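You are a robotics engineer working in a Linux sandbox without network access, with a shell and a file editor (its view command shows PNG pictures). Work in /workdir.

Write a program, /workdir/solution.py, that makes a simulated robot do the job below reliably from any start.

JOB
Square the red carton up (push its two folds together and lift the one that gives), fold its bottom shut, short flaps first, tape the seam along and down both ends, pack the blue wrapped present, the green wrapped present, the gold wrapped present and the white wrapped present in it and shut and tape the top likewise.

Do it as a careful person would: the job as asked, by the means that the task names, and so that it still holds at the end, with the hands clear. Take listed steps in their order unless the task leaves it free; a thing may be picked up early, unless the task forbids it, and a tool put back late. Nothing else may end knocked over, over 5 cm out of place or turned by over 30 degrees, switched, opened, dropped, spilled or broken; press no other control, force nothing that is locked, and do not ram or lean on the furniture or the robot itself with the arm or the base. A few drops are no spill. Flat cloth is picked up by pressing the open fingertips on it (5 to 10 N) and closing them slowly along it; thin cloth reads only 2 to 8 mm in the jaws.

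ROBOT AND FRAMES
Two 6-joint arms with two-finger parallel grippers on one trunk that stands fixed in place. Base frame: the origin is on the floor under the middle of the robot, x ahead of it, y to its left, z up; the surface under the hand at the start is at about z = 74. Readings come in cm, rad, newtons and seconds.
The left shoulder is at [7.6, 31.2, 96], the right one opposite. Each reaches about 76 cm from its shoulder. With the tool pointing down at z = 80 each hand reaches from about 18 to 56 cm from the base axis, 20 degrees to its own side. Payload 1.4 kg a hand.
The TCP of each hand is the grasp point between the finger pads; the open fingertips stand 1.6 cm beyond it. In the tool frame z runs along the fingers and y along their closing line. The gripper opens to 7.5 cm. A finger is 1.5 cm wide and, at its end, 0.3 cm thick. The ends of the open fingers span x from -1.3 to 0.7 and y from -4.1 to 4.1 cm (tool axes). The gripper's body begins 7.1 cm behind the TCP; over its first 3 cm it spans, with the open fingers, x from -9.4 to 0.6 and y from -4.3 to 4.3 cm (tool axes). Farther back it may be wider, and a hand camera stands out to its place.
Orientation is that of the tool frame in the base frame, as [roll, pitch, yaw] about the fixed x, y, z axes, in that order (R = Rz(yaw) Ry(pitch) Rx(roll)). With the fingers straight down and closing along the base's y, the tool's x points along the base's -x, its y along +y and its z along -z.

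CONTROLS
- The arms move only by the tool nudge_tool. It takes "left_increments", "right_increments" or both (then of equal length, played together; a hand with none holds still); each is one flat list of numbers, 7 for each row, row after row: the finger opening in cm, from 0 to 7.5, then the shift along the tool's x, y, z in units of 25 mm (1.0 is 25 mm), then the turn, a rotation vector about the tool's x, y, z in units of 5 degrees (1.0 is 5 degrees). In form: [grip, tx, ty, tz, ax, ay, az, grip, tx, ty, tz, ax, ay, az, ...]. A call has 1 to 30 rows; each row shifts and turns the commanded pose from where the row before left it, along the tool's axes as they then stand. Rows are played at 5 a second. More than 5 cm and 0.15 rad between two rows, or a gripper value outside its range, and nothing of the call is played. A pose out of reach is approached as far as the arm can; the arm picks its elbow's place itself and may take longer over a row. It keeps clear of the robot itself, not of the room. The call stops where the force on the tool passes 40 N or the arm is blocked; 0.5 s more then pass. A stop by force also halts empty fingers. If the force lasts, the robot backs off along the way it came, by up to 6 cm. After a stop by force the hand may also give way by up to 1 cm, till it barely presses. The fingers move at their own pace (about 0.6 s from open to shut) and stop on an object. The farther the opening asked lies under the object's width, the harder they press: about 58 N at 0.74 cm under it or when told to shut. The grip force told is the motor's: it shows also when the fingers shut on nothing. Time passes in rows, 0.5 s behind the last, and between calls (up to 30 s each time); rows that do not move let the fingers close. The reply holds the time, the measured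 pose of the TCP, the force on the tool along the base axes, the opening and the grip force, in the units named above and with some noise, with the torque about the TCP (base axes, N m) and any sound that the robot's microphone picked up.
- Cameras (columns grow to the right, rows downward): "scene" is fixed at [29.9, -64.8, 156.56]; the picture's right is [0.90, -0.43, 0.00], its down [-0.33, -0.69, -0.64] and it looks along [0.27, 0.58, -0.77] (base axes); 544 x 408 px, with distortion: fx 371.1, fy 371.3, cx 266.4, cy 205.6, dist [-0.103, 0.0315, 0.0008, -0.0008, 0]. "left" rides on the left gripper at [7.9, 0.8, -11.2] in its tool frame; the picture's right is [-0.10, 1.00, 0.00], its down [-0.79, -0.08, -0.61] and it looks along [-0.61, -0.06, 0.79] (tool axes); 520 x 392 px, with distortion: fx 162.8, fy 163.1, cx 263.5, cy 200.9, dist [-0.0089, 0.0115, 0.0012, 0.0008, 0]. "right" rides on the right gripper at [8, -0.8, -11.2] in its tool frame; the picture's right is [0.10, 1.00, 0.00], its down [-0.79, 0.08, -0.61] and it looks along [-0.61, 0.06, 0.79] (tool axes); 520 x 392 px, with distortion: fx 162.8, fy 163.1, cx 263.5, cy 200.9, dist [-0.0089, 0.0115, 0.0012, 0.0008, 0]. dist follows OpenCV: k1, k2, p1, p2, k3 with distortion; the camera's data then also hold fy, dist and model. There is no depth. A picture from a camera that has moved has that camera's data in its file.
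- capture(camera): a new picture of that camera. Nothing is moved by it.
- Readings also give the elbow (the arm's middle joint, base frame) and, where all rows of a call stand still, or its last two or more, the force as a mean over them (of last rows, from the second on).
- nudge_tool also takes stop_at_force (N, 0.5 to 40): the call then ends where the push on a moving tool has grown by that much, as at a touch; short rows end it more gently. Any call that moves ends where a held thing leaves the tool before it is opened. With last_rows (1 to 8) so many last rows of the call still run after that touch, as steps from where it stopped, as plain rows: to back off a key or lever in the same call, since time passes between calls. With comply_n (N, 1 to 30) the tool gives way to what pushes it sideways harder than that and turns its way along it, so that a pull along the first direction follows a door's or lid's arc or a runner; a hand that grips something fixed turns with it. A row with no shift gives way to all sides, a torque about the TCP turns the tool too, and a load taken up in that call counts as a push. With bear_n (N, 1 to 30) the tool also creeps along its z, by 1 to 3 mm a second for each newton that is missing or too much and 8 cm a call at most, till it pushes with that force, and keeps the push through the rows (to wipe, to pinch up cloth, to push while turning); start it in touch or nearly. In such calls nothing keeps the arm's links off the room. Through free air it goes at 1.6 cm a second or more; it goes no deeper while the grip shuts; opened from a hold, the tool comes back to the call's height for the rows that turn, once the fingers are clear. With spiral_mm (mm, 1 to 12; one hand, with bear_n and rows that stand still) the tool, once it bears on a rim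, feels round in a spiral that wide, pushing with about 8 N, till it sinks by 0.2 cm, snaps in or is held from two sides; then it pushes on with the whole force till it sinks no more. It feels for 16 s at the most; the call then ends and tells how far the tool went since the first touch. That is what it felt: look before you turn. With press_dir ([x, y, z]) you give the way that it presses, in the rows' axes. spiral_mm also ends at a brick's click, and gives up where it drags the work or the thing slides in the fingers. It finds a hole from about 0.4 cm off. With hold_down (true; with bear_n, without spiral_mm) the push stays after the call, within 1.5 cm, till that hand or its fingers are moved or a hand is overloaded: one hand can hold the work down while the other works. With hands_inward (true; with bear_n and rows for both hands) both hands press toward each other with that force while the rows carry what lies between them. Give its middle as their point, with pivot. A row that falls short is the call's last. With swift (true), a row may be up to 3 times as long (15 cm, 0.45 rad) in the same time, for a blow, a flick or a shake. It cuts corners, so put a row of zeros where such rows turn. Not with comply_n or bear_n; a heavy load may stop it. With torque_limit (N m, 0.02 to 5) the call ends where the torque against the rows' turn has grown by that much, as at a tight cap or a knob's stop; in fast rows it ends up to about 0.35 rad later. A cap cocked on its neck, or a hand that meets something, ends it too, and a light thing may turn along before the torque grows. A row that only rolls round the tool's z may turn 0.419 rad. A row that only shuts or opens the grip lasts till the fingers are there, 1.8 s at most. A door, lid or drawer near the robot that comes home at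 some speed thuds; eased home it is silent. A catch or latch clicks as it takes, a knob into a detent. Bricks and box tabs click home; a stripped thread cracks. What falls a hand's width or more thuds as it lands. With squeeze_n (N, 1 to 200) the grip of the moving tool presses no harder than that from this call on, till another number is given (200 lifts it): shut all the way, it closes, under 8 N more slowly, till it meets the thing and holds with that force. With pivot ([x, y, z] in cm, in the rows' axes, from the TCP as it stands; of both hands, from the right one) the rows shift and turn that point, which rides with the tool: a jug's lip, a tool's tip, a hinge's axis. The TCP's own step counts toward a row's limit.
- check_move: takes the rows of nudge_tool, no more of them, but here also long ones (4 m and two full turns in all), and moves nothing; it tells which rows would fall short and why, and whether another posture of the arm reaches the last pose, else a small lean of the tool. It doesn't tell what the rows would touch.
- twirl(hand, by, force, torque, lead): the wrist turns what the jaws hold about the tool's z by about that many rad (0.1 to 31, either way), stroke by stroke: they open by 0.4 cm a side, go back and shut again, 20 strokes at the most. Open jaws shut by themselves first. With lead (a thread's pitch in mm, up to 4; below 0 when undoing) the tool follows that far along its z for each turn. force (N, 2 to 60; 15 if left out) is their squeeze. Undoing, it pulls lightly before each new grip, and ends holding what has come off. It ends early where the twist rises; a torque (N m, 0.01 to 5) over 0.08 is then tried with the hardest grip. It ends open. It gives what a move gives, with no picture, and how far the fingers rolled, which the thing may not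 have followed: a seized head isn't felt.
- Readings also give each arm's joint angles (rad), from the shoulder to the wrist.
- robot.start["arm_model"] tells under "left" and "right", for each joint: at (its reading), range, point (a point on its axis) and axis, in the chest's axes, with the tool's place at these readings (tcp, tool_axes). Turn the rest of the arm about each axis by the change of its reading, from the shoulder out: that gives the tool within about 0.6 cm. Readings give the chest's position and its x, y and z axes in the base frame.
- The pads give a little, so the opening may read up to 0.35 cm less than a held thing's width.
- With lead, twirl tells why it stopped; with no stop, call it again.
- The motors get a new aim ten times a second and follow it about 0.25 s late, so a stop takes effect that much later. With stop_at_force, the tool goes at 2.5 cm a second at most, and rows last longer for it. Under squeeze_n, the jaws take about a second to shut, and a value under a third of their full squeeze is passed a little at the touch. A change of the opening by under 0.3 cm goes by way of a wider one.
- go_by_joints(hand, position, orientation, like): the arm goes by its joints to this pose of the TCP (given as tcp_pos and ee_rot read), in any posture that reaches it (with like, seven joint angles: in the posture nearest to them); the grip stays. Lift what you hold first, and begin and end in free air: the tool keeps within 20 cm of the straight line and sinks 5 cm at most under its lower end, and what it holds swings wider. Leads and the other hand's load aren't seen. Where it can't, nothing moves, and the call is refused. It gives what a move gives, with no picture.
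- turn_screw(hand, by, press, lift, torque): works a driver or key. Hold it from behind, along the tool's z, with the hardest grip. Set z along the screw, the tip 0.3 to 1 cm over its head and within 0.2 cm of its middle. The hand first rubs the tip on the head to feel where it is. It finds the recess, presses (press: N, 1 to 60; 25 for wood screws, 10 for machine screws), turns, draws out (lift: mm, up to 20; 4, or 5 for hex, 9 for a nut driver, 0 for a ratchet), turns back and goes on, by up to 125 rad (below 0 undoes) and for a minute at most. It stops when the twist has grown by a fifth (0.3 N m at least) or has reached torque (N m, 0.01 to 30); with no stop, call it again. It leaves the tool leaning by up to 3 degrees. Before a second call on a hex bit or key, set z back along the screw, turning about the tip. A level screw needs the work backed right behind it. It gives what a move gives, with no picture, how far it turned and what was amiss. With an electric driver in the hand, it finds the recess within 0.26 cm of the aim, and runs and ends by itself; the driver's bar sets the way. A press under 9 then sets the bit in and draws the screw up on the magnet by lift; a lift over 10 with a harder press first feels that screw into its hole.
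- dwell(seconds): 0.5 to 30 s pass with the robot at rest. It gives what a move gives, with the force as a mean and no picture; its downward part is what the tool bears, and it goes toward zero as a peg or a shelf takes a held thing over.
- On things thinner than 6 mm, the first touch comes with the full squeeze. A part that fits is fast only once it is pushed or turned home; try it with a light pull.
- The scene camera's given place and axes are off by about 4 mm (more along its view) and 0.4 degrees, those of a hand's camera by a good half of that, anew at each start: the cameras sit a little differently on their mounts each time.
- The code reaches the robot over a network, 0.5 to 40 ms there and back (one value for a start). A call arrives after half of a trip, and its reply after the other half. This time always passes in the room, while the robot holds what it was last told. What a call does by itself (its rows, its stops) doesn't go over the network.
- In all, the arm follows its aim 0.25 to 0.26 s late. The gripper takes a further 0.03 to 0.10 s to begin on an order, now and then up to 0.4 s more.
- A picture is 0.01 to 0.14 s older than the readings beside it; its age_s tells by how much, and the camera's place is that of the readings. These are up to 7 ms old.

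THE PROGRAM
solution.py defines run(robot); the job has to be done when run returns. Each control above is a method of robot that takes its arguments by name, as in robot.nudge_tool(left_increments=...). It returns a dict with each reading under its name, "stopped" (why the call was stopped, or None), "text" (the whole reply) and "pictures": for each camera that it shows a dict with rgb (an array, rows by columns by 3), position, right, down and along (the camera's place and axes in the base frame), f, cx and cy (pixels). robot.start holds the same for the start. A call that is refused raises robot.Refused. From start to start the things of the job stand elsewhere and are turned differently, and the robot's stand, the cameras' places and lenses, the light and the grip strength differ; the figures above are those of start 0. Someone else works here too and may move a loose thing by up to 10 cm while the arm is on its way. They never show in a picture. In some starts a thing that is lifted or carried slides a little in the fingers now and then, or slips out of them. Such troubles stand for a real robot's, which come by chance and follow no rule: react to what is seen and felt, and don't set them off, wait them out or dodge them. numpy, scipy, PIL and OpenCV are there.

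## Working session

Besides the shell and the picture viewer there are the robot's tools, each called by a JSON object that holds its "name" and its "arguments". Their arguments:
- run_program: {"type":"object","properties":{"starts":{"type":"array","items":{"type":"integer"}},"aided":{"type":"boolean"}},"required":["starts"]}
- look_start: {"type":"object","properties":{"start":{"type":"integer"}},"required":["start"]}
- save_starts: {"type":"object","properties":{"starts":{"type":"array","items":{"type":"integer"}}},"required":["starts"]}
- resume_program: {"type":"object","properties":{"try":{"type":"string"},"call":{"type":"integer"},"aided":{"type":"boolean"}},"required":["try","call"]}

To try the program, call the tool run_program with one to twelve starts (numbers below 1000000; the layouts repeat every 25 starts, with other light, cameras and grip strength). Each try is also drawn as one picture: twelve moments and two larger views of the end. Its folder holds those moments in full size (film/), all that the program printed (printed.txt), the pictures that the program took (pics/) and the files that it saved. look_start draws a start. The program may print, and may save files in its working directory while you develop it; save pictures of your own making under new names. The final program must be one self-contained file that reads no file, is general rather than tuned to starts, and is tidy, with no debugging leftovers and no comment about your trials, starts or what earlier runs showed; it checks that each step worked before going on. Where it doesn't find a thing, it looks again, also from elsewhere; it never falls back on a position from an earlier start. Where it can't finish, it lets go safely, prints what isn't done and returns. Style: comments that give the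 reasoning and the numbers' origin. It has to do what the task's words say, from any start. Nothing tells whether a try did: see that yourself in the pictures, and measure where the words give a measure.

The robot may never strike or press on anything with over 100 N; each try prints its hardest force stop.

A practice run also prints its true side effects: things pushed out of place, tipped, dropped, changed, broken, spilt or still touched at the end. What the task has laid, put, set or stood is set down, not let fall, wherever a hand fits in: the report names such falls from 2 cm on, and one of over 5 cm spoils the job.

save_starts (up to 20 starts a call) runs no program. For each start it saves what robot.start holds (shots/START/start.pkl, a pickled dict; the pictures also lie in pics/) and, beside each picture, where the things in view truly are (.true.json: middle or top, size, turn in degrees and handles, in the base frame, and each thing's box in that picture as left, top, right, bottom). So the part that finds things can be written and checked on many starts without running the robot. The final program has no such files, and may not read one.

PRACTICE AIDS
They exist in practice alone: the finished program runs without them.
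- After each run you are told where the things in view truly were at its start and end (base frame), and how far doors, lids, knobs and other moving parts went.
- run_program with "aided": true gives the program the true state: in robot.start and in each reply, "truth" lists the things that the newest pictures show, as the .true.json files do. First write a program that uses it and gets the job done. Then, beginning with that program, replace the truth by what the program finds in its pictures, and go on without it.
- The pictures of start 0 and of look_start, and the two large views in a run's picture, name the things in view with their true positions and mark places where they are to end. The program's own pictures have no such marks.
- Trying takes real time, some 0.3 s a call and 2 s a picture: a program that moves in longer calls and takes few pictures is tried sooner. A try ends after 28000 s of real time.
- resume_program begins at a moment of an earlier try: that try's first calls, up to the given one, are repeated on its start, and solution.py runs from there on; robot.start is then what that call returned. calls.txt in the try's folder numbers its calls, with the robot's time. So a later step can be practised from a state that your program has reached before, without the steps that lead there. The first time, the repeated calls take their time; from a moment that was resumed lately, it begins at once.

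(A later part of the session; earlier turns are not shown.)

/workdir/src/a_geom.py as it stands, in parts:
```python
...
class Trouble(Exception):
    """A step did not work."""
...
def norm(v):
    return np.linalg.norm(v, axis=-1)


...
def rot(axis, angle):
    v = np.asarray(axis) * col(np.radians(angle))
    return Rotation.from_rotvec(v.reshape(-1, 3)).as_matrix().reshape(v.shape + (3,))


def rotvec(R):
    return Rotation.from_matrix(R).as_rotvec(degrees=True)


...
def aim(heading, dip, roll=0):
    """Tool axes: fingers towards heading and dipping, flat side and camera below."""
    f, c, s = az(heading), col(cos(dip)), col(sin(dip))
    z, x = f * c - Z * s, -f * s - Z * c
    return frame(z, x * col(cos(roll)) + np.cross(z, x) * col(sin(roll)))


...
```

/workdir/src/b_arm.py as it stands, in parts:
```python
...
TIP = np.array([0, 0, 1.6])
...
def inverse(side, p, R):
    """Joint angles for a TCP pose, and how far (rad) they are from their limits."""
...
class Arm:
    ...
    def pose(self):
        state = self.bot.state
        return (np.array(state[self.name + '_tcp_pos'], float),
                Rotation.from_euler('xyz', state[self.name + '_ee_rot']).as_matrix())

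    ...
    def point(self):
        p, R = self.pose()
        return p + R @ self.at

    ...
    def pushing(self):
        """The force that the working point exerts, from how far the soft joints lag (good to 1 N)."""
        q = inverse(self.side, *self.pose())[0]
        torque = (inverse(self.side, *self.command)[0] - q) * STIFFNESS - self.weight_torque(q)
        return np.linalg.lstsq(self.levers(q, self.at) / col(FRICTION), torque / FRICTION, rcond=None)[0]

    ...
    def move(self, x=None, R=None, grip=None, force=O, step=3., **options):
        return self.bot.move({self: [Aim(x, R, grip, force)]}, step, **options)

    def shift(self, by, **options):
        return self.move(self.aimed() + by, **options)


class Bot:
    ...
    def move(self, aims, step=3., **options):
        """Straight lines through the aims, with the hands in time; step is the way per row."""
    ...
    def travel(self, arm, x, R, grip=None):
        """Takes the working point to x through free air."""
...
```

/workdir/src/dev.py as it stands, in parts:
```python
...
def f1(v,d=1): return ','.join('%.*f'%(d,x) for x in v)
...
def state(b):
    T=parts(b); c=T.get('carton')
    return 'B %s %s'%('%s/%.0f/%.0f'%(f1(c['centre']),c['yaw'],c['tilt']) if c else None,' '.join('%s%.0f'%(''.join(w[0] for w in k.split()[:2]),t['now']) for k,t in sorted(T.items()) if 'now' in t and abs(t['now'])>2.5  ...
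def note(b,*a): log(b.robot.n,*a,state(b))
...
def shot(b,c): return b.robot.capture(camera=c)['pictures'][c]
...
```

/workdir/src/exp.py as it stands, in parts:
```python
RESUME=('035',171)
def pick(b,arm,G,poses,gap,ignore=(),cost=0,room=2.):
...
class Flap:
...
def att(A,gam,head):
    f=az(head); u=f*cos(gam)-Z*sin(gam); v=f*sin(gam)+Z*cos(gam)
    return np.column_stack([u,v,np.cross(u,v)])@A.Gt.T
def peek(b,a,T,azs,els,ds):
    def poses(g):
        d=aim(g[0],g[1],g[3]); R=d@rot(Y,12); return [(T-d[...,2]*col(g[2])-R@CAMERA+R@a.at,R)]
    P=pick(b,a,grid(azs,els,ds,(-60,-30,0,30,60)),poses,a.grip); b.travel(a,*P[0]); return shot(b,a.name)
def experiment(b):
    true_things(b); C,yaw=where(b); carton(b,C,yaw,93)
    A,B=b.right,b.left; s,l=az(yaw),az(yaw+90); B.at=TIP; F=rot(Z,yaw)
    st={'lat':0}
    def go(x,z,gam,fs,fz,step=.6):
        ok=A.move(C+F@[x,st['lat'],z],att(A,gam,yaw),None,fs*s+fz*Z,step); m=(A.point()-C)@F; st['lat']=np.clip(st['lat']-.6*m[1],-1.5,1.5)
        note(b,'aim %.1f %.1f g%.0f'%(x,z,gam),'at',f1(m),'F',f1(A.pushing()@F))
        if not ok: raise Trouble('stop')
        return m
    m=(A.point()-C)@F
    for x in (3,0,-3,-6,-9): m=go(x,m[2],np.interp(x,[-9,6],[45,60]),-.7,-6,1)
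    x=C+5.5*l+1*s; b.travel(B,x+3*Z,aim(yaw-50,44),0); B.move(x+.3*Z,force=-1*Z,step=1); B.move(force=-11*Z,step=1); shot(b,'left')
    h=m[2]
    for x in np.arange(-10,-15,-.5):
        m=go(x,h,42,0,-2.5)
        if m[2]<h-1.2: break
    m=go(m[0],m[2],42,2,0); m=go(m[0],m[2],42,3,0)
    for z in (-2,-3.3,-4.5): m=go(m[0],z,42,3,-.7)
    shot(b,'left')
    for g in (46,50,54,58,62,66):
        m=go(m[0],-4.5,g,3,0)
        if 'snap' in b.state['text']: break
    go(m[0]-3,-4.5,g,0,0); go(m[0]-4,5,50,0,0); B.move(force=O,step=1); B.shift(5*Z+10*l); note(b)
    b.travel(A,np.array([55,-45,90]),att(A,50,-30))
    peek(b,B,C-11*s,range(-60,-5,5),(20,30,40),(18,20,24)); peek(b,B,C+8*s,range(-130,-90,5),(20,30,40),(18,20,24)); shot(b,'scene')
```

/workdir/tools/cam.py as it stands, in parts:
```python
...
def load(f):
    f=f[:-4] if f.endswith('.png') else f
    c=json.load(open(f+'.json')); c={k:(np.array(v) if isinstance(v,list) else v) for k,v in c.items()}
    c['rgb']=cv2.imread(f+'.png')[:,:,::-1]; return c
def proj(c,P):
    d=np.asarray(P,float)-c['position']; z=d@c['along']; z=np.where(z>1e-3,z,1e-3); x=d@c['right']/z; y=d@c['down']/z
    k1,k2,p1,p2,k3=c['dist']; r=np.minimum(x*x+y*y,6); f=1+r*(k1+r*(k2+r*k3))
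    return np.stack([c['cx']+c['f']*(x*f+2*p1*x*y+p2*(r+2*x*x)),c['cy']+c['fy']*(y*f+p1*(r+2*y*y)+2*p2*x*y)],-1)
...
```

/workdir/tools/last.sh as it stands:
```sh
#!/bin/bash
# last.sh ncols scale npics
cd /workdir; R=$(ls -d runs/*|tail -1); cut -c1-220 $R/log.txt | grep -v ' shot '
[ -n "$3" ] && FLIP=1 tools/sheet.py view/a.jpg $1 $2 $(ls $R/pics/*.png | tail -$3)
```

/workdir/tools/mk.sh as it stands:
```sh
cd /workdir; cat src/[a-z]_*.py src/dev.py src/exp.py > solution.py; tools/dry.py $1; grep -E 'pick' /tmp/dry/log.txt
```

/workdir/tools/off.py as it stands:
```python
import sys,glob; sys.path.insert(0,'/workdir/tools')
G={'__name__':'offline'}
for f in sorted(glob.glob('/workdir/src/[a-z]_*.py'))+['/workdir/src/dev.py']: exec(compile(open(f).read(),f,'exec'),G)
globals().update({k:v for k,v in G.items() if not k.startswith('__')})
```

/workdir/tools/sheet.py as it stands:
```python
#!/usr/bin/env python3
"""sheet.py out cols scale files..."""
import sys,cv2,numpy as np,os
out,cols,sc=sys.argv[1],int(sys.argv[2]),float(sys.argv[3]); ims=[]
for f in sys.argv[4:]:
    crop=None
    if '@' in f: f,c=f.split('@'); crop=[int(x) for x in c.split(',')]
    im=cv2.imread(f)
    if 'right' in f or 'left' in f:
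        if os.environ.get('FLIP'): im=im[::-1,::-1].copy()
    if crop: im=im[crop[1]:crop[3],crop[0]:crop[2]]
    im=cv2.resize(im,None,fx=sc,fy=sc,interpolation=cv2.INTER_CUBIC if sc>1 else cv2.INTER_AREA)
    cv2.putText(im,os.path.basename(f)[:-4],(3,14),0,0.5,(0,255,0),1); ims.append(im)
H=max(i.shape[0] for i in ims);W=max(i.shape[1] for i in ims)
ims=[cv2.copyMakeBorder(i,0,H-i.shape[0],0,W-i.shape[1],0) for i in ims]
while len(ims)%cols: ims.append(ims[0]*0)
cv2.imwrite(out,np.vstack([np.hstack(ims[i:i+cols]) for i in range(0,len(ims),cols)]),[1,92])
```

View /workdir/view/a.jpg

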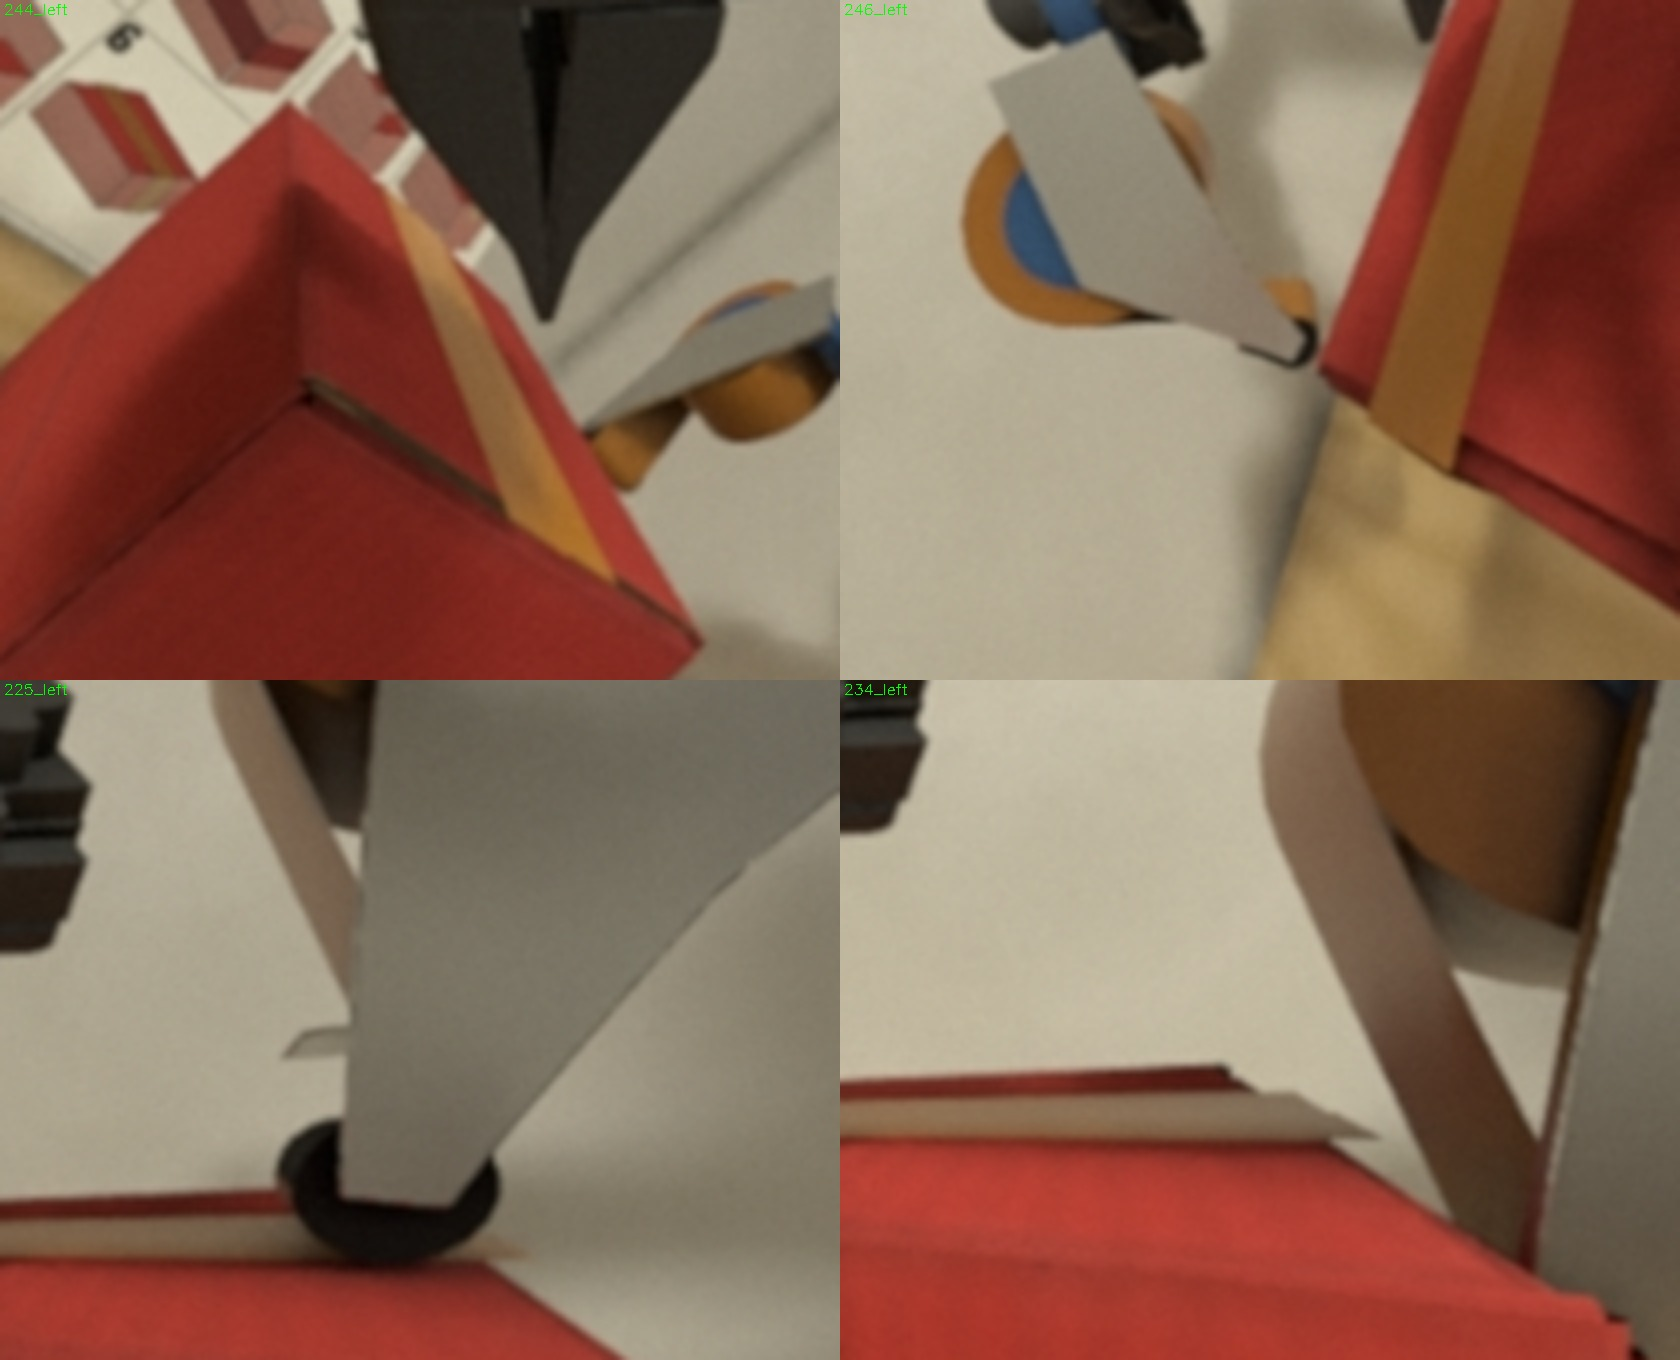

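```bash
cd /workdir; python3 - <<'E'
s=open('src/exp.py').read()
s=s.replace("RESUME=('035',171)","RESUME=('036',185)")
i=s.index("    for x in (3,0,-3,-6,-9)")
s=s[:i]+'''    for f in (4,5,6,7): m=go(m[0],-.7,42,f,0)
    for z in (-1.5,-2.3): m=go(m[0],z,42,6,-.7)
    for g in (36,30,24): m=go(m[0],-2.3,g,6,0)
    for z in (-3,-3.7,-4.4,-5.1,-5.8): m=go(m[0],z,24,6,-.7)
    shot(b,'left')
    for g in (36,42,46,50,54,58,62,66):
        m=go(m[0],-5.8,g,3,0)
        if 'snap' in b.state['text']: break
    go(m[0]-3,-4.5,g,0,0); go(m[0]-4,5,50,0,0); B.move(force=O,step=1); B.shift(5*Z+10*l); note(b)
    b.travel(A,np.array([55,-45,90]),att(A,50,-30))
    peek(b,B,C-11*s,range(-60,-5,5),(20,30,40),(18,20,24)); peek(b,B,C+11*s-3*Z,range(-140,-115,5),(0,10,20,30,40),(14,18,20,24)); shot(b,'scene')
'''
open('src/exp.py','w').write(s)
E
sh tools/mk.sh
```

```text
  line 496 for z in (-3,-3.7,-4.4,-5.1,-5.8): m=go(m[0],z,24,6,-.7)
  line 488 ok=A.move(C+F@[x,st['lat'],z],att(A,gam,yaw),None,fs*s+fz*Z,step); m=(A.point()-C)@F; st['lat']=np.clip(st['lat']-.6*m[1],-1.5,1.5)
 Trouble('the right hand cannot reach [ 19. -15.  98.]')
```

```bash
cd /workdir; sed -i 's/for g in (36,30,24)/for g in (37,32)/; s/go(m\[0\],z,24,6/go(m[0],z,32,6/' src/exp.py; sh tools/mk.sh
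```

```text
  line 503 peek(b,B,C-11*s,range(-60,-5,5),(20,30,40),(18,20,24)); peek(b,B,C+11*s-3*Z,range(-140,-115,5),(0,10,20,30,40),(14,18,20,24)); shot(b,'scene
  line 482 P=pick(b,a,grid(azs,els,ds,(-60,-30,0,30,60)),poses,a.grip); b.travel(a,*P[0]); return shot(b,a.name)
  line 333 raise Trouble('the %s hand cannot reach %s' % (arm.name, np.round(x)))
 Trouble('the left hand cannot reach [ 57. -13.  92.]')
pick left 0.30 [-60.  20.  18. -60.]
pick left -0.10 [-120.    0.   20.   60.]
```

```bash
cd /workdir; python3 - <<'E'
s=open('src/exp.py').read()
i=s.index("    b.travel(A,np.array([55,-45,90])")
s=s[:i]+'''    G=rot(Z,-3); x=np.array([45.5,-56,76.9])+G@[23.4,-3.3,0]; b.travel(A,x+6*Z,G@A.Gt.T); A.move(x,step=1); A.load=(0,O); A.shift(O); A.move(grip=5.5); A.held=np.zeros((0,4)); A.at=TIP; A.shift(8*Z)
    peek(b,B,C-11*s,range(-60,-5,5),(20,30,40),(18,20,24)); peek(b,A,C+11*s-3*Z,range(100,150,5),(0,10,20,30,40),(14,18,20,24)); shot(b,'scene')
'''
open('src/exp.py','w').write(s)
E
sh tools/mk.sh
```

```text
  line 503 peek(b,B,C-11*s,range(-60,-5,5),(20,30,40),(18,20,24)); peek(b,A,C+11*s-3*Z,range(100,150,5),(0,10,20,30,40),(14,18,20,24)); shot(b,'scene')
  line 482 P=pick(b,a,grid(azs,els,ds,(-60,-30,0,30,60)),poses,a.grip); b.travel(a,*P[0]); return shot(b,a.name)
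  line 333 raise Trouble('the %s hand cannot reach %s' % (arm.name, np.round(x)))
 Trouble('the right hand cannot reach [ 55. -18.  92.]')
pick left 0.30 [-60.  20.  18. -60.]
pick right -0.09 [100.  40.  14. -30.]
```

```bash
cd /workdir; python3 - <<'E'
s=open('src/exp.py').read()
s=s.replace("R=d@rot(Y,12); return","R=aim(g[0]+g[4],g[1],g[3])@rot(Y,12); return").replace("(-60,-30,0,30,60)),poses,a.grip)","(-40,0,40),(-45,-20,0,20,45)),poses,a.grip)")
s=s.replace("range(100,150,5),(0,10,20,30,40),(14,18,20,24)","range(100,150,5),(0,10,20,30,40),(14,18,20)")
open('src/exp.py','w').write(s)
E
sh tools/mk.sh
```

```text
dry ok sim 44 cpu 0.8
pick left 0.30 [-60.  20.  18. -40. -45.]
pick right 0.14 [100.  40.  20. -40. -20.]
```

{"name": "resume_program", "arguments": {"try": "036_start21", "call": 185, "aided": true}}

```text
start 21: the program ran to its end; ended at 346 s after 18 calls; force stops 0; side effects: gift carton front bottom is still touched; gift gun is still touched; picture: runs/037_start21/film.png
truly, at the start (base frame, cm): red carton middle [41.6, -10.3, 74.2], turned -83.0 degrees; wrapped present middle [34.5, 11.7, 75.9], turned 43.0 degrees; red carton inside top [37.2, -10.9, 82.3], turned -83.0 degrees; wrapped present middle [40.6, 25.3, 76.0], turned 15.0 degrees; wrapped present middle [54.5, 6.0, 75.7], turned -2.0 degrees; wrapped present middle [54.7, 18.6, 76.0], turned 50.0 degrees; red carton left bottom flap middle [32.5, -8.4, 74.8], turned to 0.0 degrees (shut 90.0, open 0.0); red carton front bottom flap middle [32.5, -11.5, 74.2], turned to 0.0 degrees (shut 90.0, open 0.0); red carton left wall middle [41.2, -7.3, 74.8], turned to 2.0 degrees (shut 90.0, open 0.0); red carton back bottom flap middle [34.5,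 -27.3, 75.1], turned to 0.0 degrees (shut 90.0, open 0.0); red carton back wall middle [43.6, -26.2, 75.1], turned to 178.0 degrees (shut 90.0, open 0.0); red carton left top flap middle [49.9, -6.3, 74.8], turned to 0.0 degrees (shut 90.0, open 0.0); red carton front top flap middle [50.6, -9.2, 74.2], turned to 0.0 degrees (shut 90.0, open 0.0); red carton back top flap middle [52.6, -25.1, 75.1], turned to 0.0 degrees (shut 90.0, open 0.0)
truly, at the end (base frame, cm): red carton middle [49.4, -11.3, 87.1], turned 174.0 degrees; wrapped present middle [34.8, 13.7, 75.9], turned 39.0 degrees; red carton inside top [48.5, -19.5, 91.6], turned 174.0 degrees; wrapped present middle [40.6, 25.3, 76.0], turned 15.0 degrees; wrapped present middle [55.2, 9.7, 75.7], turned -16.0 degrees; wrapped present middle [54.7, 18.6, 76.0], turned 50.0 degrees; red carton front bottom flap middle [48.9, -15.4, 92.2], turned to 90.2 degrees (shut 90.0, open 0.0); blue tape gun middle [72.1, -22.2, 102.1], turned -5.0 degrees; red carton left bottom flap middle [55.6, -20.2, 91.8], turned to 89.9 degrees (shut 90.0, open 0.0); red carton right bottom flap middle [41.5, -18.7, 91.8], turned to 89.9 degrees (shut 90.0, open 0.0); red carton back bottom flap middle [48.2, -23.6, 92.2], turned to 90.0 degrees (shut 90.0, open 0.0); red carton left wall middle [59.7, -20.6, 87.1], turned to 90.3 degrees (shut 90.0, open 0.0); red carton right wall middle [37.4, -18.3, 87.1], turned to 90.3 degrees (shut 90.0, open 0.0); red carton front top flap middle [49.3, -11.5, 78.0], turned to 1.6 degrees (shut 90.0, open 0.0); red carton back wall middle [47.8, -27.6, 87.1], turned to 89.7 degrees (shut 90.0, open 0.0); red carton right top flap middle [37.4, -18.3, 78.4], turned to -0.0 degrees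 (shut 90.0, open 0.0)
truly, parts that move: red carton left bottom flap turns from 90 (shut) to 0 (open) degrees: 0 at the start, 0 to 89.9 on the way, 89.9 at the end; red carton front bottom flap turns from 90 (shut) to 0 (open) degrees: 0 at the start, 0 to 90.2 on the way, 90.2 at the end; red carton left wall turns from 90 (shut) to 0 (open) degrees: 2 at the start, 2 to 90.3 on the way, 90.3 at the end; red carton back bottom flap turns from 90 (shut) to 0 (open) degrees: 0 at the start, 0 to 90.3 on the way, 90 at the end; red carton back wall turns from 90 (shut) to 0 (open) degrees: 178 at the start, 89.7 to 178 on the way, 89.7 at the end; red carton left top flap turns from 90 (shut) to 0 (open) degrees: 0 at the start, 0 to 0 on the way, 0 at the end; red carton front top flap turns from 90 (shut) to 0 (open) degrees: 0 at the start, 0 to 1.7 on the way, 1.6 at the end; red carton back top flap turns from 90 (shut) to 0 (open) degrees: 0 at the start, 0 to 1.3 on the way, 1.1 at the end
```

```bash
cd /workdir; tools/last.sh 2 1.5 4 | sed 's/bb90 fb90.*//'
```

```text
186 aim -12.0 -0.7 g42 at -11.9,0.0,-0.8 F 2.5,-0.4,1.0 B 48.6,-11.1,87.1/172/90 
   !! 187 ['heard: rip']
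187 aim -11.9 -0.7 g42 at -11.7,-0.1,-0.8 F 3.5,-0.3,1.0 B 48.6,-11.1,87.1/173/90 
188 aim -11.7 -0.7 g42 at -10.6,-0.3,0.0 F 3.9,-0.3,0.8 B 49.3,-11.3,87.1/174/90 
   !! 189 ['heard: rip, snap']
189 aim -10.6 -0.7 g42 at -5.7,-2.0,3.3 F 0.7,0.5,-0.2 B 49.4,-11.3,87.1/174/90 
190 aim -5.7 -1.5 g42 at -1.5,-0.8,1.3 F -0.4,-0.4,0.4 B 49.4,-11.3,87.1/174/90 
191 aim -1.5 -2.3 g42 at 2.8,-0.3,1.3 F 1.1,0.3,-0.9 B 49.4,-11.3,87.1/174/90 
192 aim 2.8 -2.3 g37 at 6.9,-0.8,1.5 F 2.7,1.7,-1.3 B 49.4,-11.3,87.1/174/90 
193 aim 6.9 -2.3 g32 at 10.7,-0.8,1.6 F 2.1,1.2,-1.0 B 49.4,-11.3,87.1/174/90 
194 aim 10.7 -3.0 g32 at 14.2,-0.8,0.4 F 1.5,0.9,-1.0 B 49.4,-11.3,87.1/174/90 
195 aim 14.2 -3.7 g32 at 17.7,-1.0,-0.7 F 1.4,0.8,-0.8 B 49.4,-11.3,87.1/174/90 
196 aim 17.7 -4.4 g32 at 21.3,-1.1,-1.4 F 0.1,0.1,-0.1 B 49.4,-11.3,87.1/174/90 
197 aim 21.3 -5.1 g32 at 24.7,-1.1,-1.9 F 1.5,1.1,-1.0 B 49.4,-11.3,87.1/174/90 
198 aim 24.7 -5.8 g32 at 28.2,-1.2,-2.7 F 0.7,0.5,-0.4 B 49.4,-11.3,87.1/174/90 
200 aim 28.2 -5.8 g36 at 30.0,0.7,-3.1 F 2.3,1.0,-1.5 B 49.4,-11.3,87.1/174/90 
201 aim 30.0 -5.8 g42 at 31.5,1.0,-3.1 F 2.0,0.4,-1.2 B 49.4,-11.3,87.1/174/90 
202 aim 31.5 -5.8 g46 at 32.7,0.4,-3.3 F -1.1,-1.0,-1.8 B 49.4,-11.3,87.1/174/90 
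TROUBLE the right hand cannot reach [ 68. -21. 103.]
```

View /workdir/view/a.jpg

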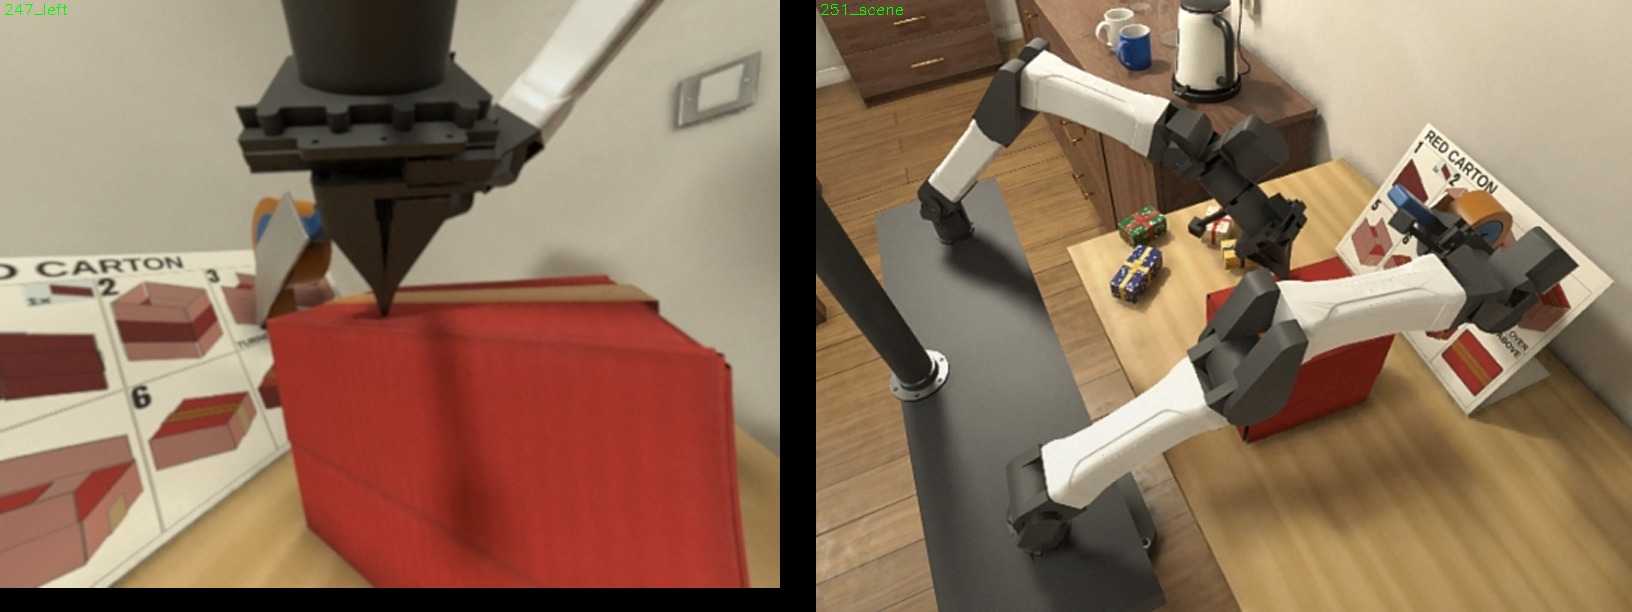

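```bash
cd /workdir; python3 - <<'E'
s=open('src/exp.py').read()
i=s.index("    for f in (4,5,6,7)"); j=s.index("    go(m[0]-3,-4.5,g,0,0)")
s=s[:i]+'''    w=m[0]; m=go(w,-1.7,42,2.5,-.5); B.move(force=-15*Z-2*s,step=1)
    for f in (3.5,4,4.5,5,6): m=go(w,-1.7,42,f,-.5)
    for z in np.arange(-2.2,-7,-.5): m=go(w,z,42,6,-1)
    for g in (46,50,54,58,62,66):
        m=go(w,z,g,3,0)
        if 'snap' in b.state['text']: break
'''+s[j:]
open('src/exp.py','w').write(s)
E
sh tools/mk.sh
```

```text
dry ok sim 43 cpu 0.9
pick left 0.30 [-60.  20.  18. -40. -45.]
pick right 0.14 [100.  40.  20. -40. -20.]
```

{"name": "resume_program", "arguments": {"try": "036_start21", "call": 185, "aided": true}}

```text
start 21: the program ran to its end; ended at 366 s after 37 calls; force stops 0; side effects: none; picture: runs/038_start21/film.png
truly, at the start (base frame, cm): red carton middle [41.6, -10.3, 74.2], turned -83.0 degrees; wrapped present middle [34.5, 11.7, 75.9], turned 43.0 degrees; red carton inside top [37.2, -10.9, 82.3], turned -83.0 degrees; wrapped present middle [40.6, 25.3, 76.0], turned 15.0 degrees; wrapped present middle [54.5, 6.0, 75.7], turned -2.0 degrees; wrapped present middle [54.7, 18.6, 76.0], turned 50.0 degrees; red carton left bottom flap middle [32.5, -8.4, 74.8], turned to 0.0 degrees (shut 90.0, open 0.0); red carton front bottom flap middle [32.5, -11.5, 74.2], turned to 0.0 degrees (shut 90.0, open 0.0); red carton left wall middle [41.2, -7.3, 74.8], turned to 2.0 degrees (shut 90.0, open 0.0); red carton back bottom flap middle [34.5, -27.3, 75.1], turned to 0.0 degrees (shut 90.0, open 0.0); red carton back wall middle [43.6, -26.2, 75.1], turned to 178.0 degrees (shut 90.0, open 0.0); red carton left top flap middle [49.9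, -6.3, 74.8], turned to 0.0 degrees (shut 90.0, open 0.0); red carton front top flap middle [50.6, -9.2, 74.2], turned to 0.0 degrees (shut 90.0, open 0.0); red carton back top flap middle [52.6, -25.1, 75.1], turned to 0.0 degrees (shut 90.0, open 0.0)
truly, at the end (base frame, cm): red carton middle [49.6, -11.3, 87.1], turned 173.0 degrees; wrapped present middle [34.8, 13.7, 75.9], turned 39.0 degrees; red carton inside top [48.7, -19.4, 91.6], turned 173.0 degrees; wrapped present middle [40.6, 25.3, 76.0], turned 15.0 degrees; wrapped present middle [55.2, 9.7, 75.7], turned -16.0 degrees; wrapped present middle [54.7, 18.6, 76.0], turned 50.0 degrees; red carton left bottom flap middle [55.8, -20.3, 91.8], turned to 89.8 degrees (shut 90.0, open 0.0); red carton right wall middle [37.6, -18.1, 87.1], turned to 90.3 degrees (shut 90.0, open 0.0); red carton right bottom flap middle [41.7, -18.6, 91.8], turned to 89.8 degrees (shut 90.0, open 0.0); red carton left wall middle [59.8, -20.7, 87.1], turned to 90.3 degrees (shut 90.0, open 0.0); red carton back bottom flap middle [48.3, -23.5, 92.2], turned to 90.0 degrees (shut 90.0, open 0.0); red carton front bottom flap middle [49.1, -15.3, 92.2], turned to 90.1 degrees (shut 90.0, open 0.0); red carton back wall middle [47.8, -27.5, 87.1], turned to 89.7 degrees (shut 90.0, open 0.0); red carton right top flap middle [37.6, -18.1, 78.4], turned to -0.0 degrees (shut 90.0, open 0.0); red carton left top flap middle [59.8, -20.7, 78.4], turned to 1.0 degrees (shut 90.0, open 0.0); carton leaflet middle [78.5, -18.0, 87.3], turned -98.0 degrees
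truly, parts that move: red carton left bottom flap turns from 90 (shut) to 0 (open) degrees: 0 at the start, 0 to 90 on the way, 89.8 at the end; red carton front bottom flap turns from 90 (shut) to 0 (open) degrees: 0 at the start, 0 to 90.2 on the way, 90.1 at the end; red carton left wall turns from 90 (shut) to 0 (open) degrees: 2 at the start, 2 to 90.3 on the way, 90.3 at the end; red carton back bottom flap turns from 90 (shut) to 0 (open) degrees: 0 at the start, 0 to 90.2 on the way, 90 at the end; red carton back wall turns from 90 (shut) to 0 (open) degrees: 178 at the start, 89.7 to 178 on the way, 89.7 at the end; red carton left top flap turns from 90 (shut) to 0 (open) degrees: 0 at the start, 0 to 1 on the way, 1 at the end; red carton front top flap turns from 90 (shut) to 0 (open) degrees: 0 at the start, 0 to 1.6 on the way, 1.3 at the end; red carton back top flap turns from 90 (shut) to 0 (open) degrees: 0 at the start, 0 to 1.3 on the way, 1.2 at the end
```

```bash
cd /workdir; tools/last.sh 3 1.2 3 | sed 's/bb90 fb90.*//'
```

```text
186 aim -12.0 -1.7 g42 at -12.0,-0.1,-1.7 F 3.9,2.2,-1.9 B 48.5,-11.1,87.1/172/90 
   !! 187 ['stopped in row 2 (left hand): the arm was blocked (hand on something outside); the commanded pose is now the measured one']
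188 aim -12.0 -1.7 g42 at -8.3,-0.1,2.8 F 0.6,-0.4,-3.0 B 49.6,-11.3,87.1/173/90 
189 aim -12.0 -1.7 g42 at -7.9,-0.1,3.7 F 2.5,0.8,-4.5 B 49.6,-11.3,87.1/173/90 
190 aim -12.0 -1.7 g42 at -7.6,-0.3,3.8 F 3.0,1.2,-4.4 B 49.6,-11.3,87.1/173/90 
191 aim -12.0 -1.7 g42 at -7.1,-0.4,4.5 F 3.5,1.4,-4.8 B 49.6,-11.3,87.1/173/90 
192 aim -12.0 -1.7 g42 at -6.3,-0.5,5.5 F 3.3,0.9,-4.5 B 49.6,-11.3,87.1/173/90 
193 aim -12.0 -2.2 g42 at -6.5,-0.2,4.6 F 3.6,1.2,-4.9 B 49.6,-11.3,87.1/173/90 
194 aim -12.0 -2.7 g42 at -6.4,-0.0,4.1 F 2.4,0.5,-4.0 B 49.6,-11.3,87.1/173/90 
195 aim -12.0 -3.2 g42 at -6.3,-0.0,3.6 F 2.1,0.3,-3.7 B 49.6,-11.3,87.1/173/90 
196 aim -12.0 -3.7 g42 at -6.3,0.1,3.1 F 1.4,-0.2,-3.3 B 49.6,-11.3,87.1/173/90 
197 aim -12.0 -4.2 g42 at -6.3,-0.1,2.5 F 1.1,-0.2,-3.4 B 49.6,-11.3,87.1/173/90 
198 aim -12.0 -4.7 g42 at -6.2,0.1,2.3 F 1.5,0.0,-3.6 B 49.6,-11.3,87.1/173/90 
199 aim -12.0 -5.2 g42 at -6.2,0.0,1.7 F 1.4,-0.1,-3.6 B 49.6,-11.3,87.1/173/90 
200 aim -12.0 -5.7 g42 at -6.0,0.0,1.3 F -0.3,-1.4,-2.7 B 49.6,-11.3,87.1/173/90 
201 aim -12.0 -6.2 g42 at -5.8,0.1,1.2 F -0.5,-1.4,-2.9 B 49.6,-11.3,87.1/173/90 
   !! 202 ['heard: snap']
202 aim -12.0 -6.7 g42 at -5.5,0.1,1.2 F -0.7,-1.5,-3.2 B 49.6,-11.3,87.1/173/90 
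203 aim -12.0 -6.7 g46 at -6.2,1.5,1.2 F 0.2,0.0,-5.3 B 49.6,-11.3,87.1/173/90 
204 aim -12.0 -6.7 g50 at -6.1,1.1,1.1 F 1.6,0.6,-6.2 B 49.6,-11.3,87.1/173/90 
205 aim -12.0 -6.7 g54 at -5.8,0.7,1.1 F 2.7,2.0,-7.6 B 49.6,-11.3,87.1/173/90 
206 aim -12.0 -6.7 g58 at -5.6,0.6,1.1 F 3.2,2.9,-8.7 B 49.6,-11.3,87.1/173/90 
207 aim -12.0 -6.7 g62 at -5.4,0.6,1.1 F 3.4,3.5,-9.8 B 49.6,-11.3,87.1/173/90 
   !! 208 ['heard: rip']
208 aim -12.0 -6.7 g66 at -5.4,0.7,1.1 F 4.8,5.5,-11.9 B 49.6,-11.3,87.1/173/90 
209 aim -8.4 -4.5 g66 at -5.9,0.8,1.1 F 4.6,6.9,-12.9 B 49.6,-11.3,87.1/173/90 
210 aim -9.4 5.0 g50 at -8.7,-0.5,8.3 F 5.1,5.1,-8.0 B 49.6,-11.3,87.1/173/90 
212 B 49.6,-11.3,87.1/173/90 
   !! 213 ['heard: snap']
pick left 0.30 [-60.  20.  18. -40. -45.]
pick right 0.14 [100.  40.  20. -40. -20.]
```

View /workdir/view/a.jpg

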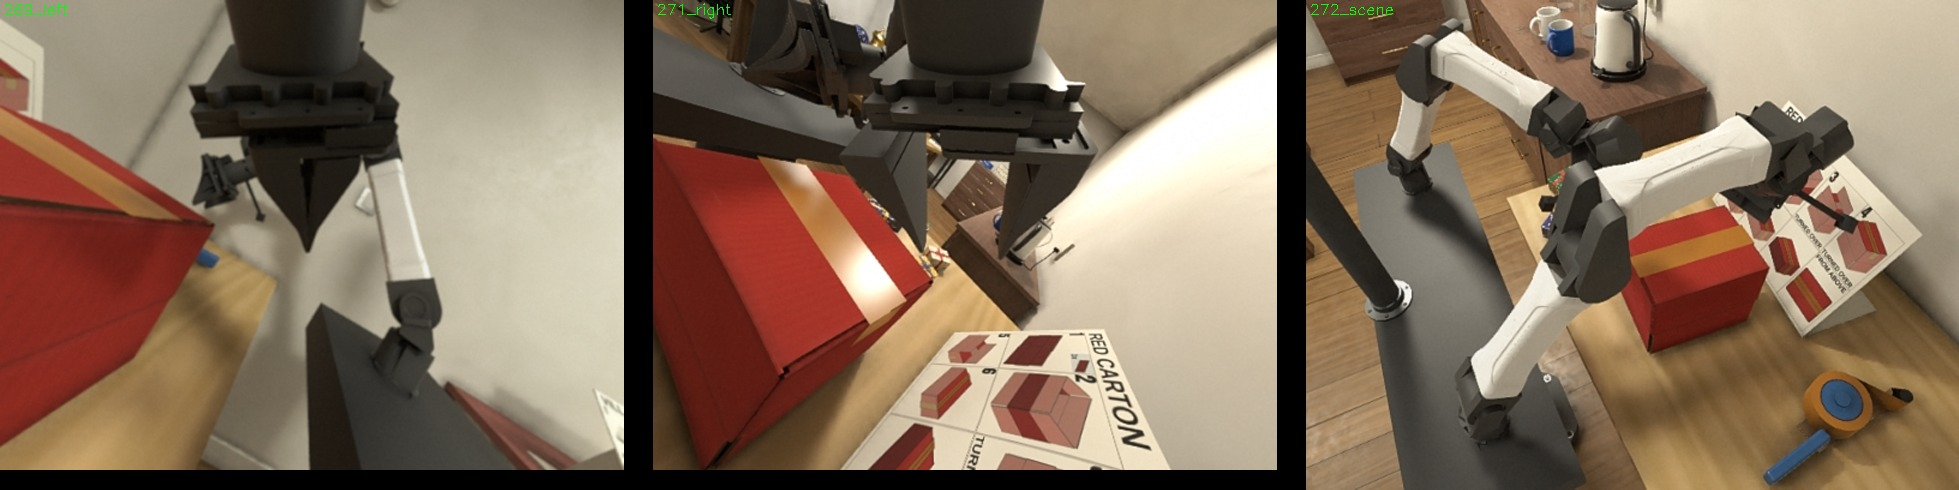

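```bash
cd /workdir; cat > /tmp/r.py <<'E'
import sys; sys.path.insert(0,'/workdir/tools')
from off import *
import glob,re
rows=[]
for f in sorted(glob.glob('/workdir/runs/0[23]*/rec.pkl')):
    rec=pickle.load(open(f,'rb')); prev=None
    for x in rec:
        if x.get('what')!='nudge_tool' or 'arms' not in x: continue
        for h,side in(('left',1),('right',-1)):
            a=x['arms'][h]; c=a.get('command') or a.get('cmd')
            p=np.array(x[h+'_tcp_pos']); R=Rotation.from_euler('xyz',x[h+'_ee_rot']).as_matrix()
            moved=prev is None or norm((prev['arms'][h].get('command') or prev['arms'][h].get('cmd'))[0]-c[0])>1e-6
            st='blocked' in x['text'] and h+' hand' in x['text']
            dq=np.degrees(inverse(side,*c)[0]-inverse(side,p,R)[0])
            if moved and (st or not x['stopped']): rows.append((norm(c[0]-p),norm(rotvec(R.T@c[1])),abs(dq).max(),st,f[14:17],x['n'],h,re.findall(r'row \d+',x['text']),f1(dq,0),f1(x[h+'_wrist_force'],0)))
        prev=x
rows.sort(key=lambda r:-r[0])
for r in [r for r in rows if r[3]][:22]+[r for r in rows if not r[3]][:14]: print('%.1f %.1f %.1f'%r[:3],*r[3:])
E
python3 /tmp/r.py
```

```text
17.9 33.4 20.7 True 030 134 left ['row 6'] -0,8,5,21,-0,-1 0,-0,-0
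15.1 27.9 16.5 True 038 187 left ['row 2'] 0,7,5,16,1,0 1,-1,-1
12.8 22.8 13.1 True 033 134 left ['row 3'] 0,5,5,13,-0,-0 0,-0,1
12.3 22.3 13.9 True 033 143 left ['row 10'] -0,6,3,14,0,-0 1,-2,1
12.2 22.5 14.5 True 033 147 left ['row 10'] -0,6,2,14,-0,-0 -0,0,0
12.0 21.1 12.4 True 033 149 left ['row 18'] -0,6,2,12,1,-1 -0,1,1
11.5 20.4 12.6 True 033 144 left ['row 10'] -0,7,1,13,0,-0 0,-1,0
11.4 21.2 13.8 True 033 148 left ['row 10'] -0,6,2,14,-0,-0 -1,1,-0
11.3 19.8 11.2 True 033 146 left ['row 10'] -0,5,4,11,0,-0 -1,-0,-1
10.8 18.7 9.1 True 033 156 left ['row 23'] -0,7,1,9,5,0 -0,-1,0
10.1 19.5 12.3 True 033 159 left ['row 5'] -0,6,1,12,3,-0 -0,-1,-0
9.7 16.9 9.9 True 033 145 left ['row 10'] -0,6,1,10,0,-1 -0,1,-1
11.5 20.8 10.6 False 035 146 left [] -0,7,3,11,-1,-0 -6,8,13
11.4 24.9 13.9 False 025 80 right [] 1,5,5,14,4,2 1,-4,18
10.0 18.6 10.9 False 031 135 left [] 0,4,3,11,-3,2 2,-2,11
9.9 21.6 12.1 False 025 79 right [] 1,4,4,12,4,1 -1,-3,13
9.9 17.2 9.5 False 031 134 left [] -0,4,3,10,-0,0 -2,2,11
9.9 17.4 9.9 False 036 179 left [] 0,5,2,10,1,0 5,-6,12
9.8 17.2 9.5 False 038 186 left [] -0,5,3,10,1,0 -1,2,10
9.8 17.2 9.5 False 037 186 left [] -0,5,3,10,1,0 -1,2,10
9.0 14.9 6.7 False 033 154 left [] -0,7,1,6,2,1 4,-5,15
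9.0 16.6 9.9 False 031 136 left [] 0,4,3,10,-2,2 2,-1,10
8.8 16.0 9.0 False 031 151 left [] -0,4,3,9,-3,2 -1,3,10
8.8 15.9 9.3 False 031 146 left [] 0,4,3,9,-2,2 -1,2,10
8.6 15.4 8.4 False 032 154 left [] -0,4,3,8,-3,2 -1,0,10
8.6 15.5 8.0 False 035 145 left [] -0,5,2,8,-1,0 -5,7,9
```

```bash
cd /workdir; python3 - <<'E'
s=open('src/exp.py').read()
i=s.index("    w=m[0]; m=go(w,-1.7,42,2.5,-.5)"); j=s.index("    for f in (3.5,4,4.5,5,6)")
s=s[:i]+'''    w=m[0]; m=go(w,-1.7,42,2.5,-.5)
    for f in (12.5,14,15.5,17,18.5):
        ok=B.move(force=-f*Z-f/8*s,step=1); note(b,f,f1(B.point()),f1(B.pushing()),'%.1f'%norm(B.command[0]-B.pose()[0]))
        if not ok: raise Trouble('x')
'''+s[j:]
open('src/exp.py','w').write(s)
E
sh tools/mk.sh
```

```text
dry ok sim 46 cpu 0.8
pick left 0.30 [-60.  20.  18. -40. -45.]
pick right 0.14 [100.  40.  20. -40. -20.]
```

{"name": "resume_program", "arguments": {"try": "036_start21", "call": 185, "aided": true}}

```text
start 21: the program ran to its end; ended at 322 s after 3 calls; force stops 0; side effects: gift gun is still touched; picture: runs/039_start21/film.png
truly, at the start (base frame, cm): red carton middle [41.6, -10.3, 74.2], turned -83.0 degrees; wrapped present middle [34.5, 11.7, 75.9], turned 43.0 degrees; red carton inside top [37.2, -10.9, 82.3], turned -83.0 degrees; wrapped present middle [40.6, 25.3, 76.0], turned 15.0 degrees; wrapped present middle [54.5, 6.0, 75.7], turned -2.0 degrees; wrapped present middle [54.7, 18.6, 76.0], turned 50.0 degrees; red carton left bottom flap middle [32.5, -8.4, 74.8], turned to 0.0 degrees (shut 90.0, open 0.0); red carton front bottom flap middle [32.5, -11.5, 74.2], turned to 0.0 degrees (shut 90.0, open 0.0); red carton left wall middle [41.2, -7.3, 74.8],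 turned to 2.0 degrees (shut 90.0, open 0.0); red carton back bottom flap middle [34.5, -27.3, 75.1], turned to 0.0 degrees (shut 90.0, open 0.0); red carton back wall middle [43.6, -26.2, 75.1], turned to 178.0 degrees (shut 90.0, open 0.0); red carton left top flap middle [49.9, -6.3, 74.8], turned to 0.0 degrees (shut 90.0, open 0.0); red carton front top flap middle [50.6, -9.2, 74.2], turned to 0.0 degrees (shut 90.0, open 0.0); red carton back top flap middle [52.6, -25.1, 75.1], turned to 0.0 degrees (shut 90.0, open 0.0)
truly, at the end (base frame, cm): red carton middle [48.5, -11.1, 87.1], turned 172.0 degrees; wrapped present middle [34.8, 13.7, 75.9], turned 39.0 degrees; red carton inside top [47.4, -19.2, 91.6], turned 172.0 degrees; wrapped present middle [40.6, 25.3, 76.0], turned 15.0 degrees; wrapped present middle [55.2, 9.7, 75.7], turned -16.0 degrees; wrapped present middle [54.7, 18.6, 76.0], turned 50.0 degrees; red carton front bottom flap middle [48.0, -15.1, 92.2], turned to 90.2 degrees (shut 90.0, open 0.0); blue tape gun middle [27.7, -16.7, 101.5], turned -9.0 degrees; red carton left bottom flap middle [54.5, -20.2, 91.8], turned to 89.9 degrees (shut 90.0, open 0.0); red carton right bottom flap middle [40.4, -18.2, 91.8], turned to 89.9 degrees (shut 90.0, open 0.0); red carton back bottom flap middle [47.0, -23.3, 92.2], turned to 90.2 degrees (shut 90.0, open 0.0); red carton right wall middle [36.4, -17.7, 87.1], turned to 90.3 degrees (shut 90.0, open 0.0); red carton back wall middle [46.4, -27.3, 87.1], turned to 89.7 degrees (shut 90.0, open 0.0); red carton front top flap middle [48.5, -11.2, 78.0], turned to 1.6 degrees (shut 90.0, open 0.0); red carton right top flap middle [36.4, -17.7, 78.4], turned to -0.0 degrees (shut 90.0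, open 0.0); red carton back top flap middle [46.4, -27.2, 78.0], turned to 1.3 degrees (shut 90.0, open 0.0)
truly, parts that move: red carton left bottom flap turns from 90 (shut) to 0 (open) degrees: 0 at the start, 0 to 90 on the way, 89.9 at the end; red carton front bottom flap turns from 90 (shut) to 0 (open) degrees: 0 at the start, 0 to 90.2 on the way, 90.2 at the end; red carton left wall turns from 90 (shut) to 0 (open) degrees: 2 at the start, 2 to 2 on the way, 2 at the end; red carton back bottom flap turns from 90 (shut) to 0 (open) degrees: 0 at the start, 0 to 90.2 on the way, 90.2 at the end; red carton back wall turns from 90 (shut) to 0 (open) degrees: 178 at the start, 89.7 to 178 on the way, 89.7 at the end; red carton left top flap turns from 90 (shut) to 0 (open) degrees: 0 at the start, 0 to 0 on the way, 0 at the end; red carton front top flap turns from 90 (shut) to 0 (open) degrees: 0 at the start, 0 to 1.6 on the way, 1.6 at the end; red carton back top flap turns from 90 (shut) to 0 (open) degrees: 0 at the start, 0 to 1.3 on the way, 1.3 at the end
```

```bash
cd /workdir; tools/last.sh 3 1.2 3 | sed 's/bb90 fb90.*//'
```

```text
186 aim -12.0 -1.7 g42 at -12.0,-0.1,-1.7 F 3.9,2.2,-1.9 B 48.5,-11.1,87.1/172/90 
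   !! 187 ['stopped in row 1 (left hand): the arm was blocked (hand on something outside); the commanded pose is now the measured one']
187 12.5 49.6,-14.6,93.3 0.0,0.0,0.0 0.0 B 48.5,-11.1,87.1/172/90 
TROUBLE x
```

```bash
cd /workdir; cat > /tmp/r.py <<'E'
import sys; sys.path.insert(0,'/workdir/tools')
from off import *
from cam import *
c=load('runs/038_start21/pics/271_right'); C=np.array([48.7,-19.4,92.15]); F=rot(Z,-7)
im=cv2.resize(np.ascontiguousarray(c['rgb'][:,:,::-1]),None,fx=6,fy=6,interpolation=cv2.INTER_CUBIC)
for z in range(0,-9,-2):
    for l in (-8.3,-2.4,2.4,8.3):
        u=(proj(c,C+F@[11.35,l,z])+.5)*6; cv2.circle(im,tuple(u.astype(int)),3,(0,255,0),-1)
cv2.imwrite('view/a.jpg',im[::-1,::-1][1150:2200,450:1600])
E
python3 /tmp/r.py
```

```text
(no output)
```

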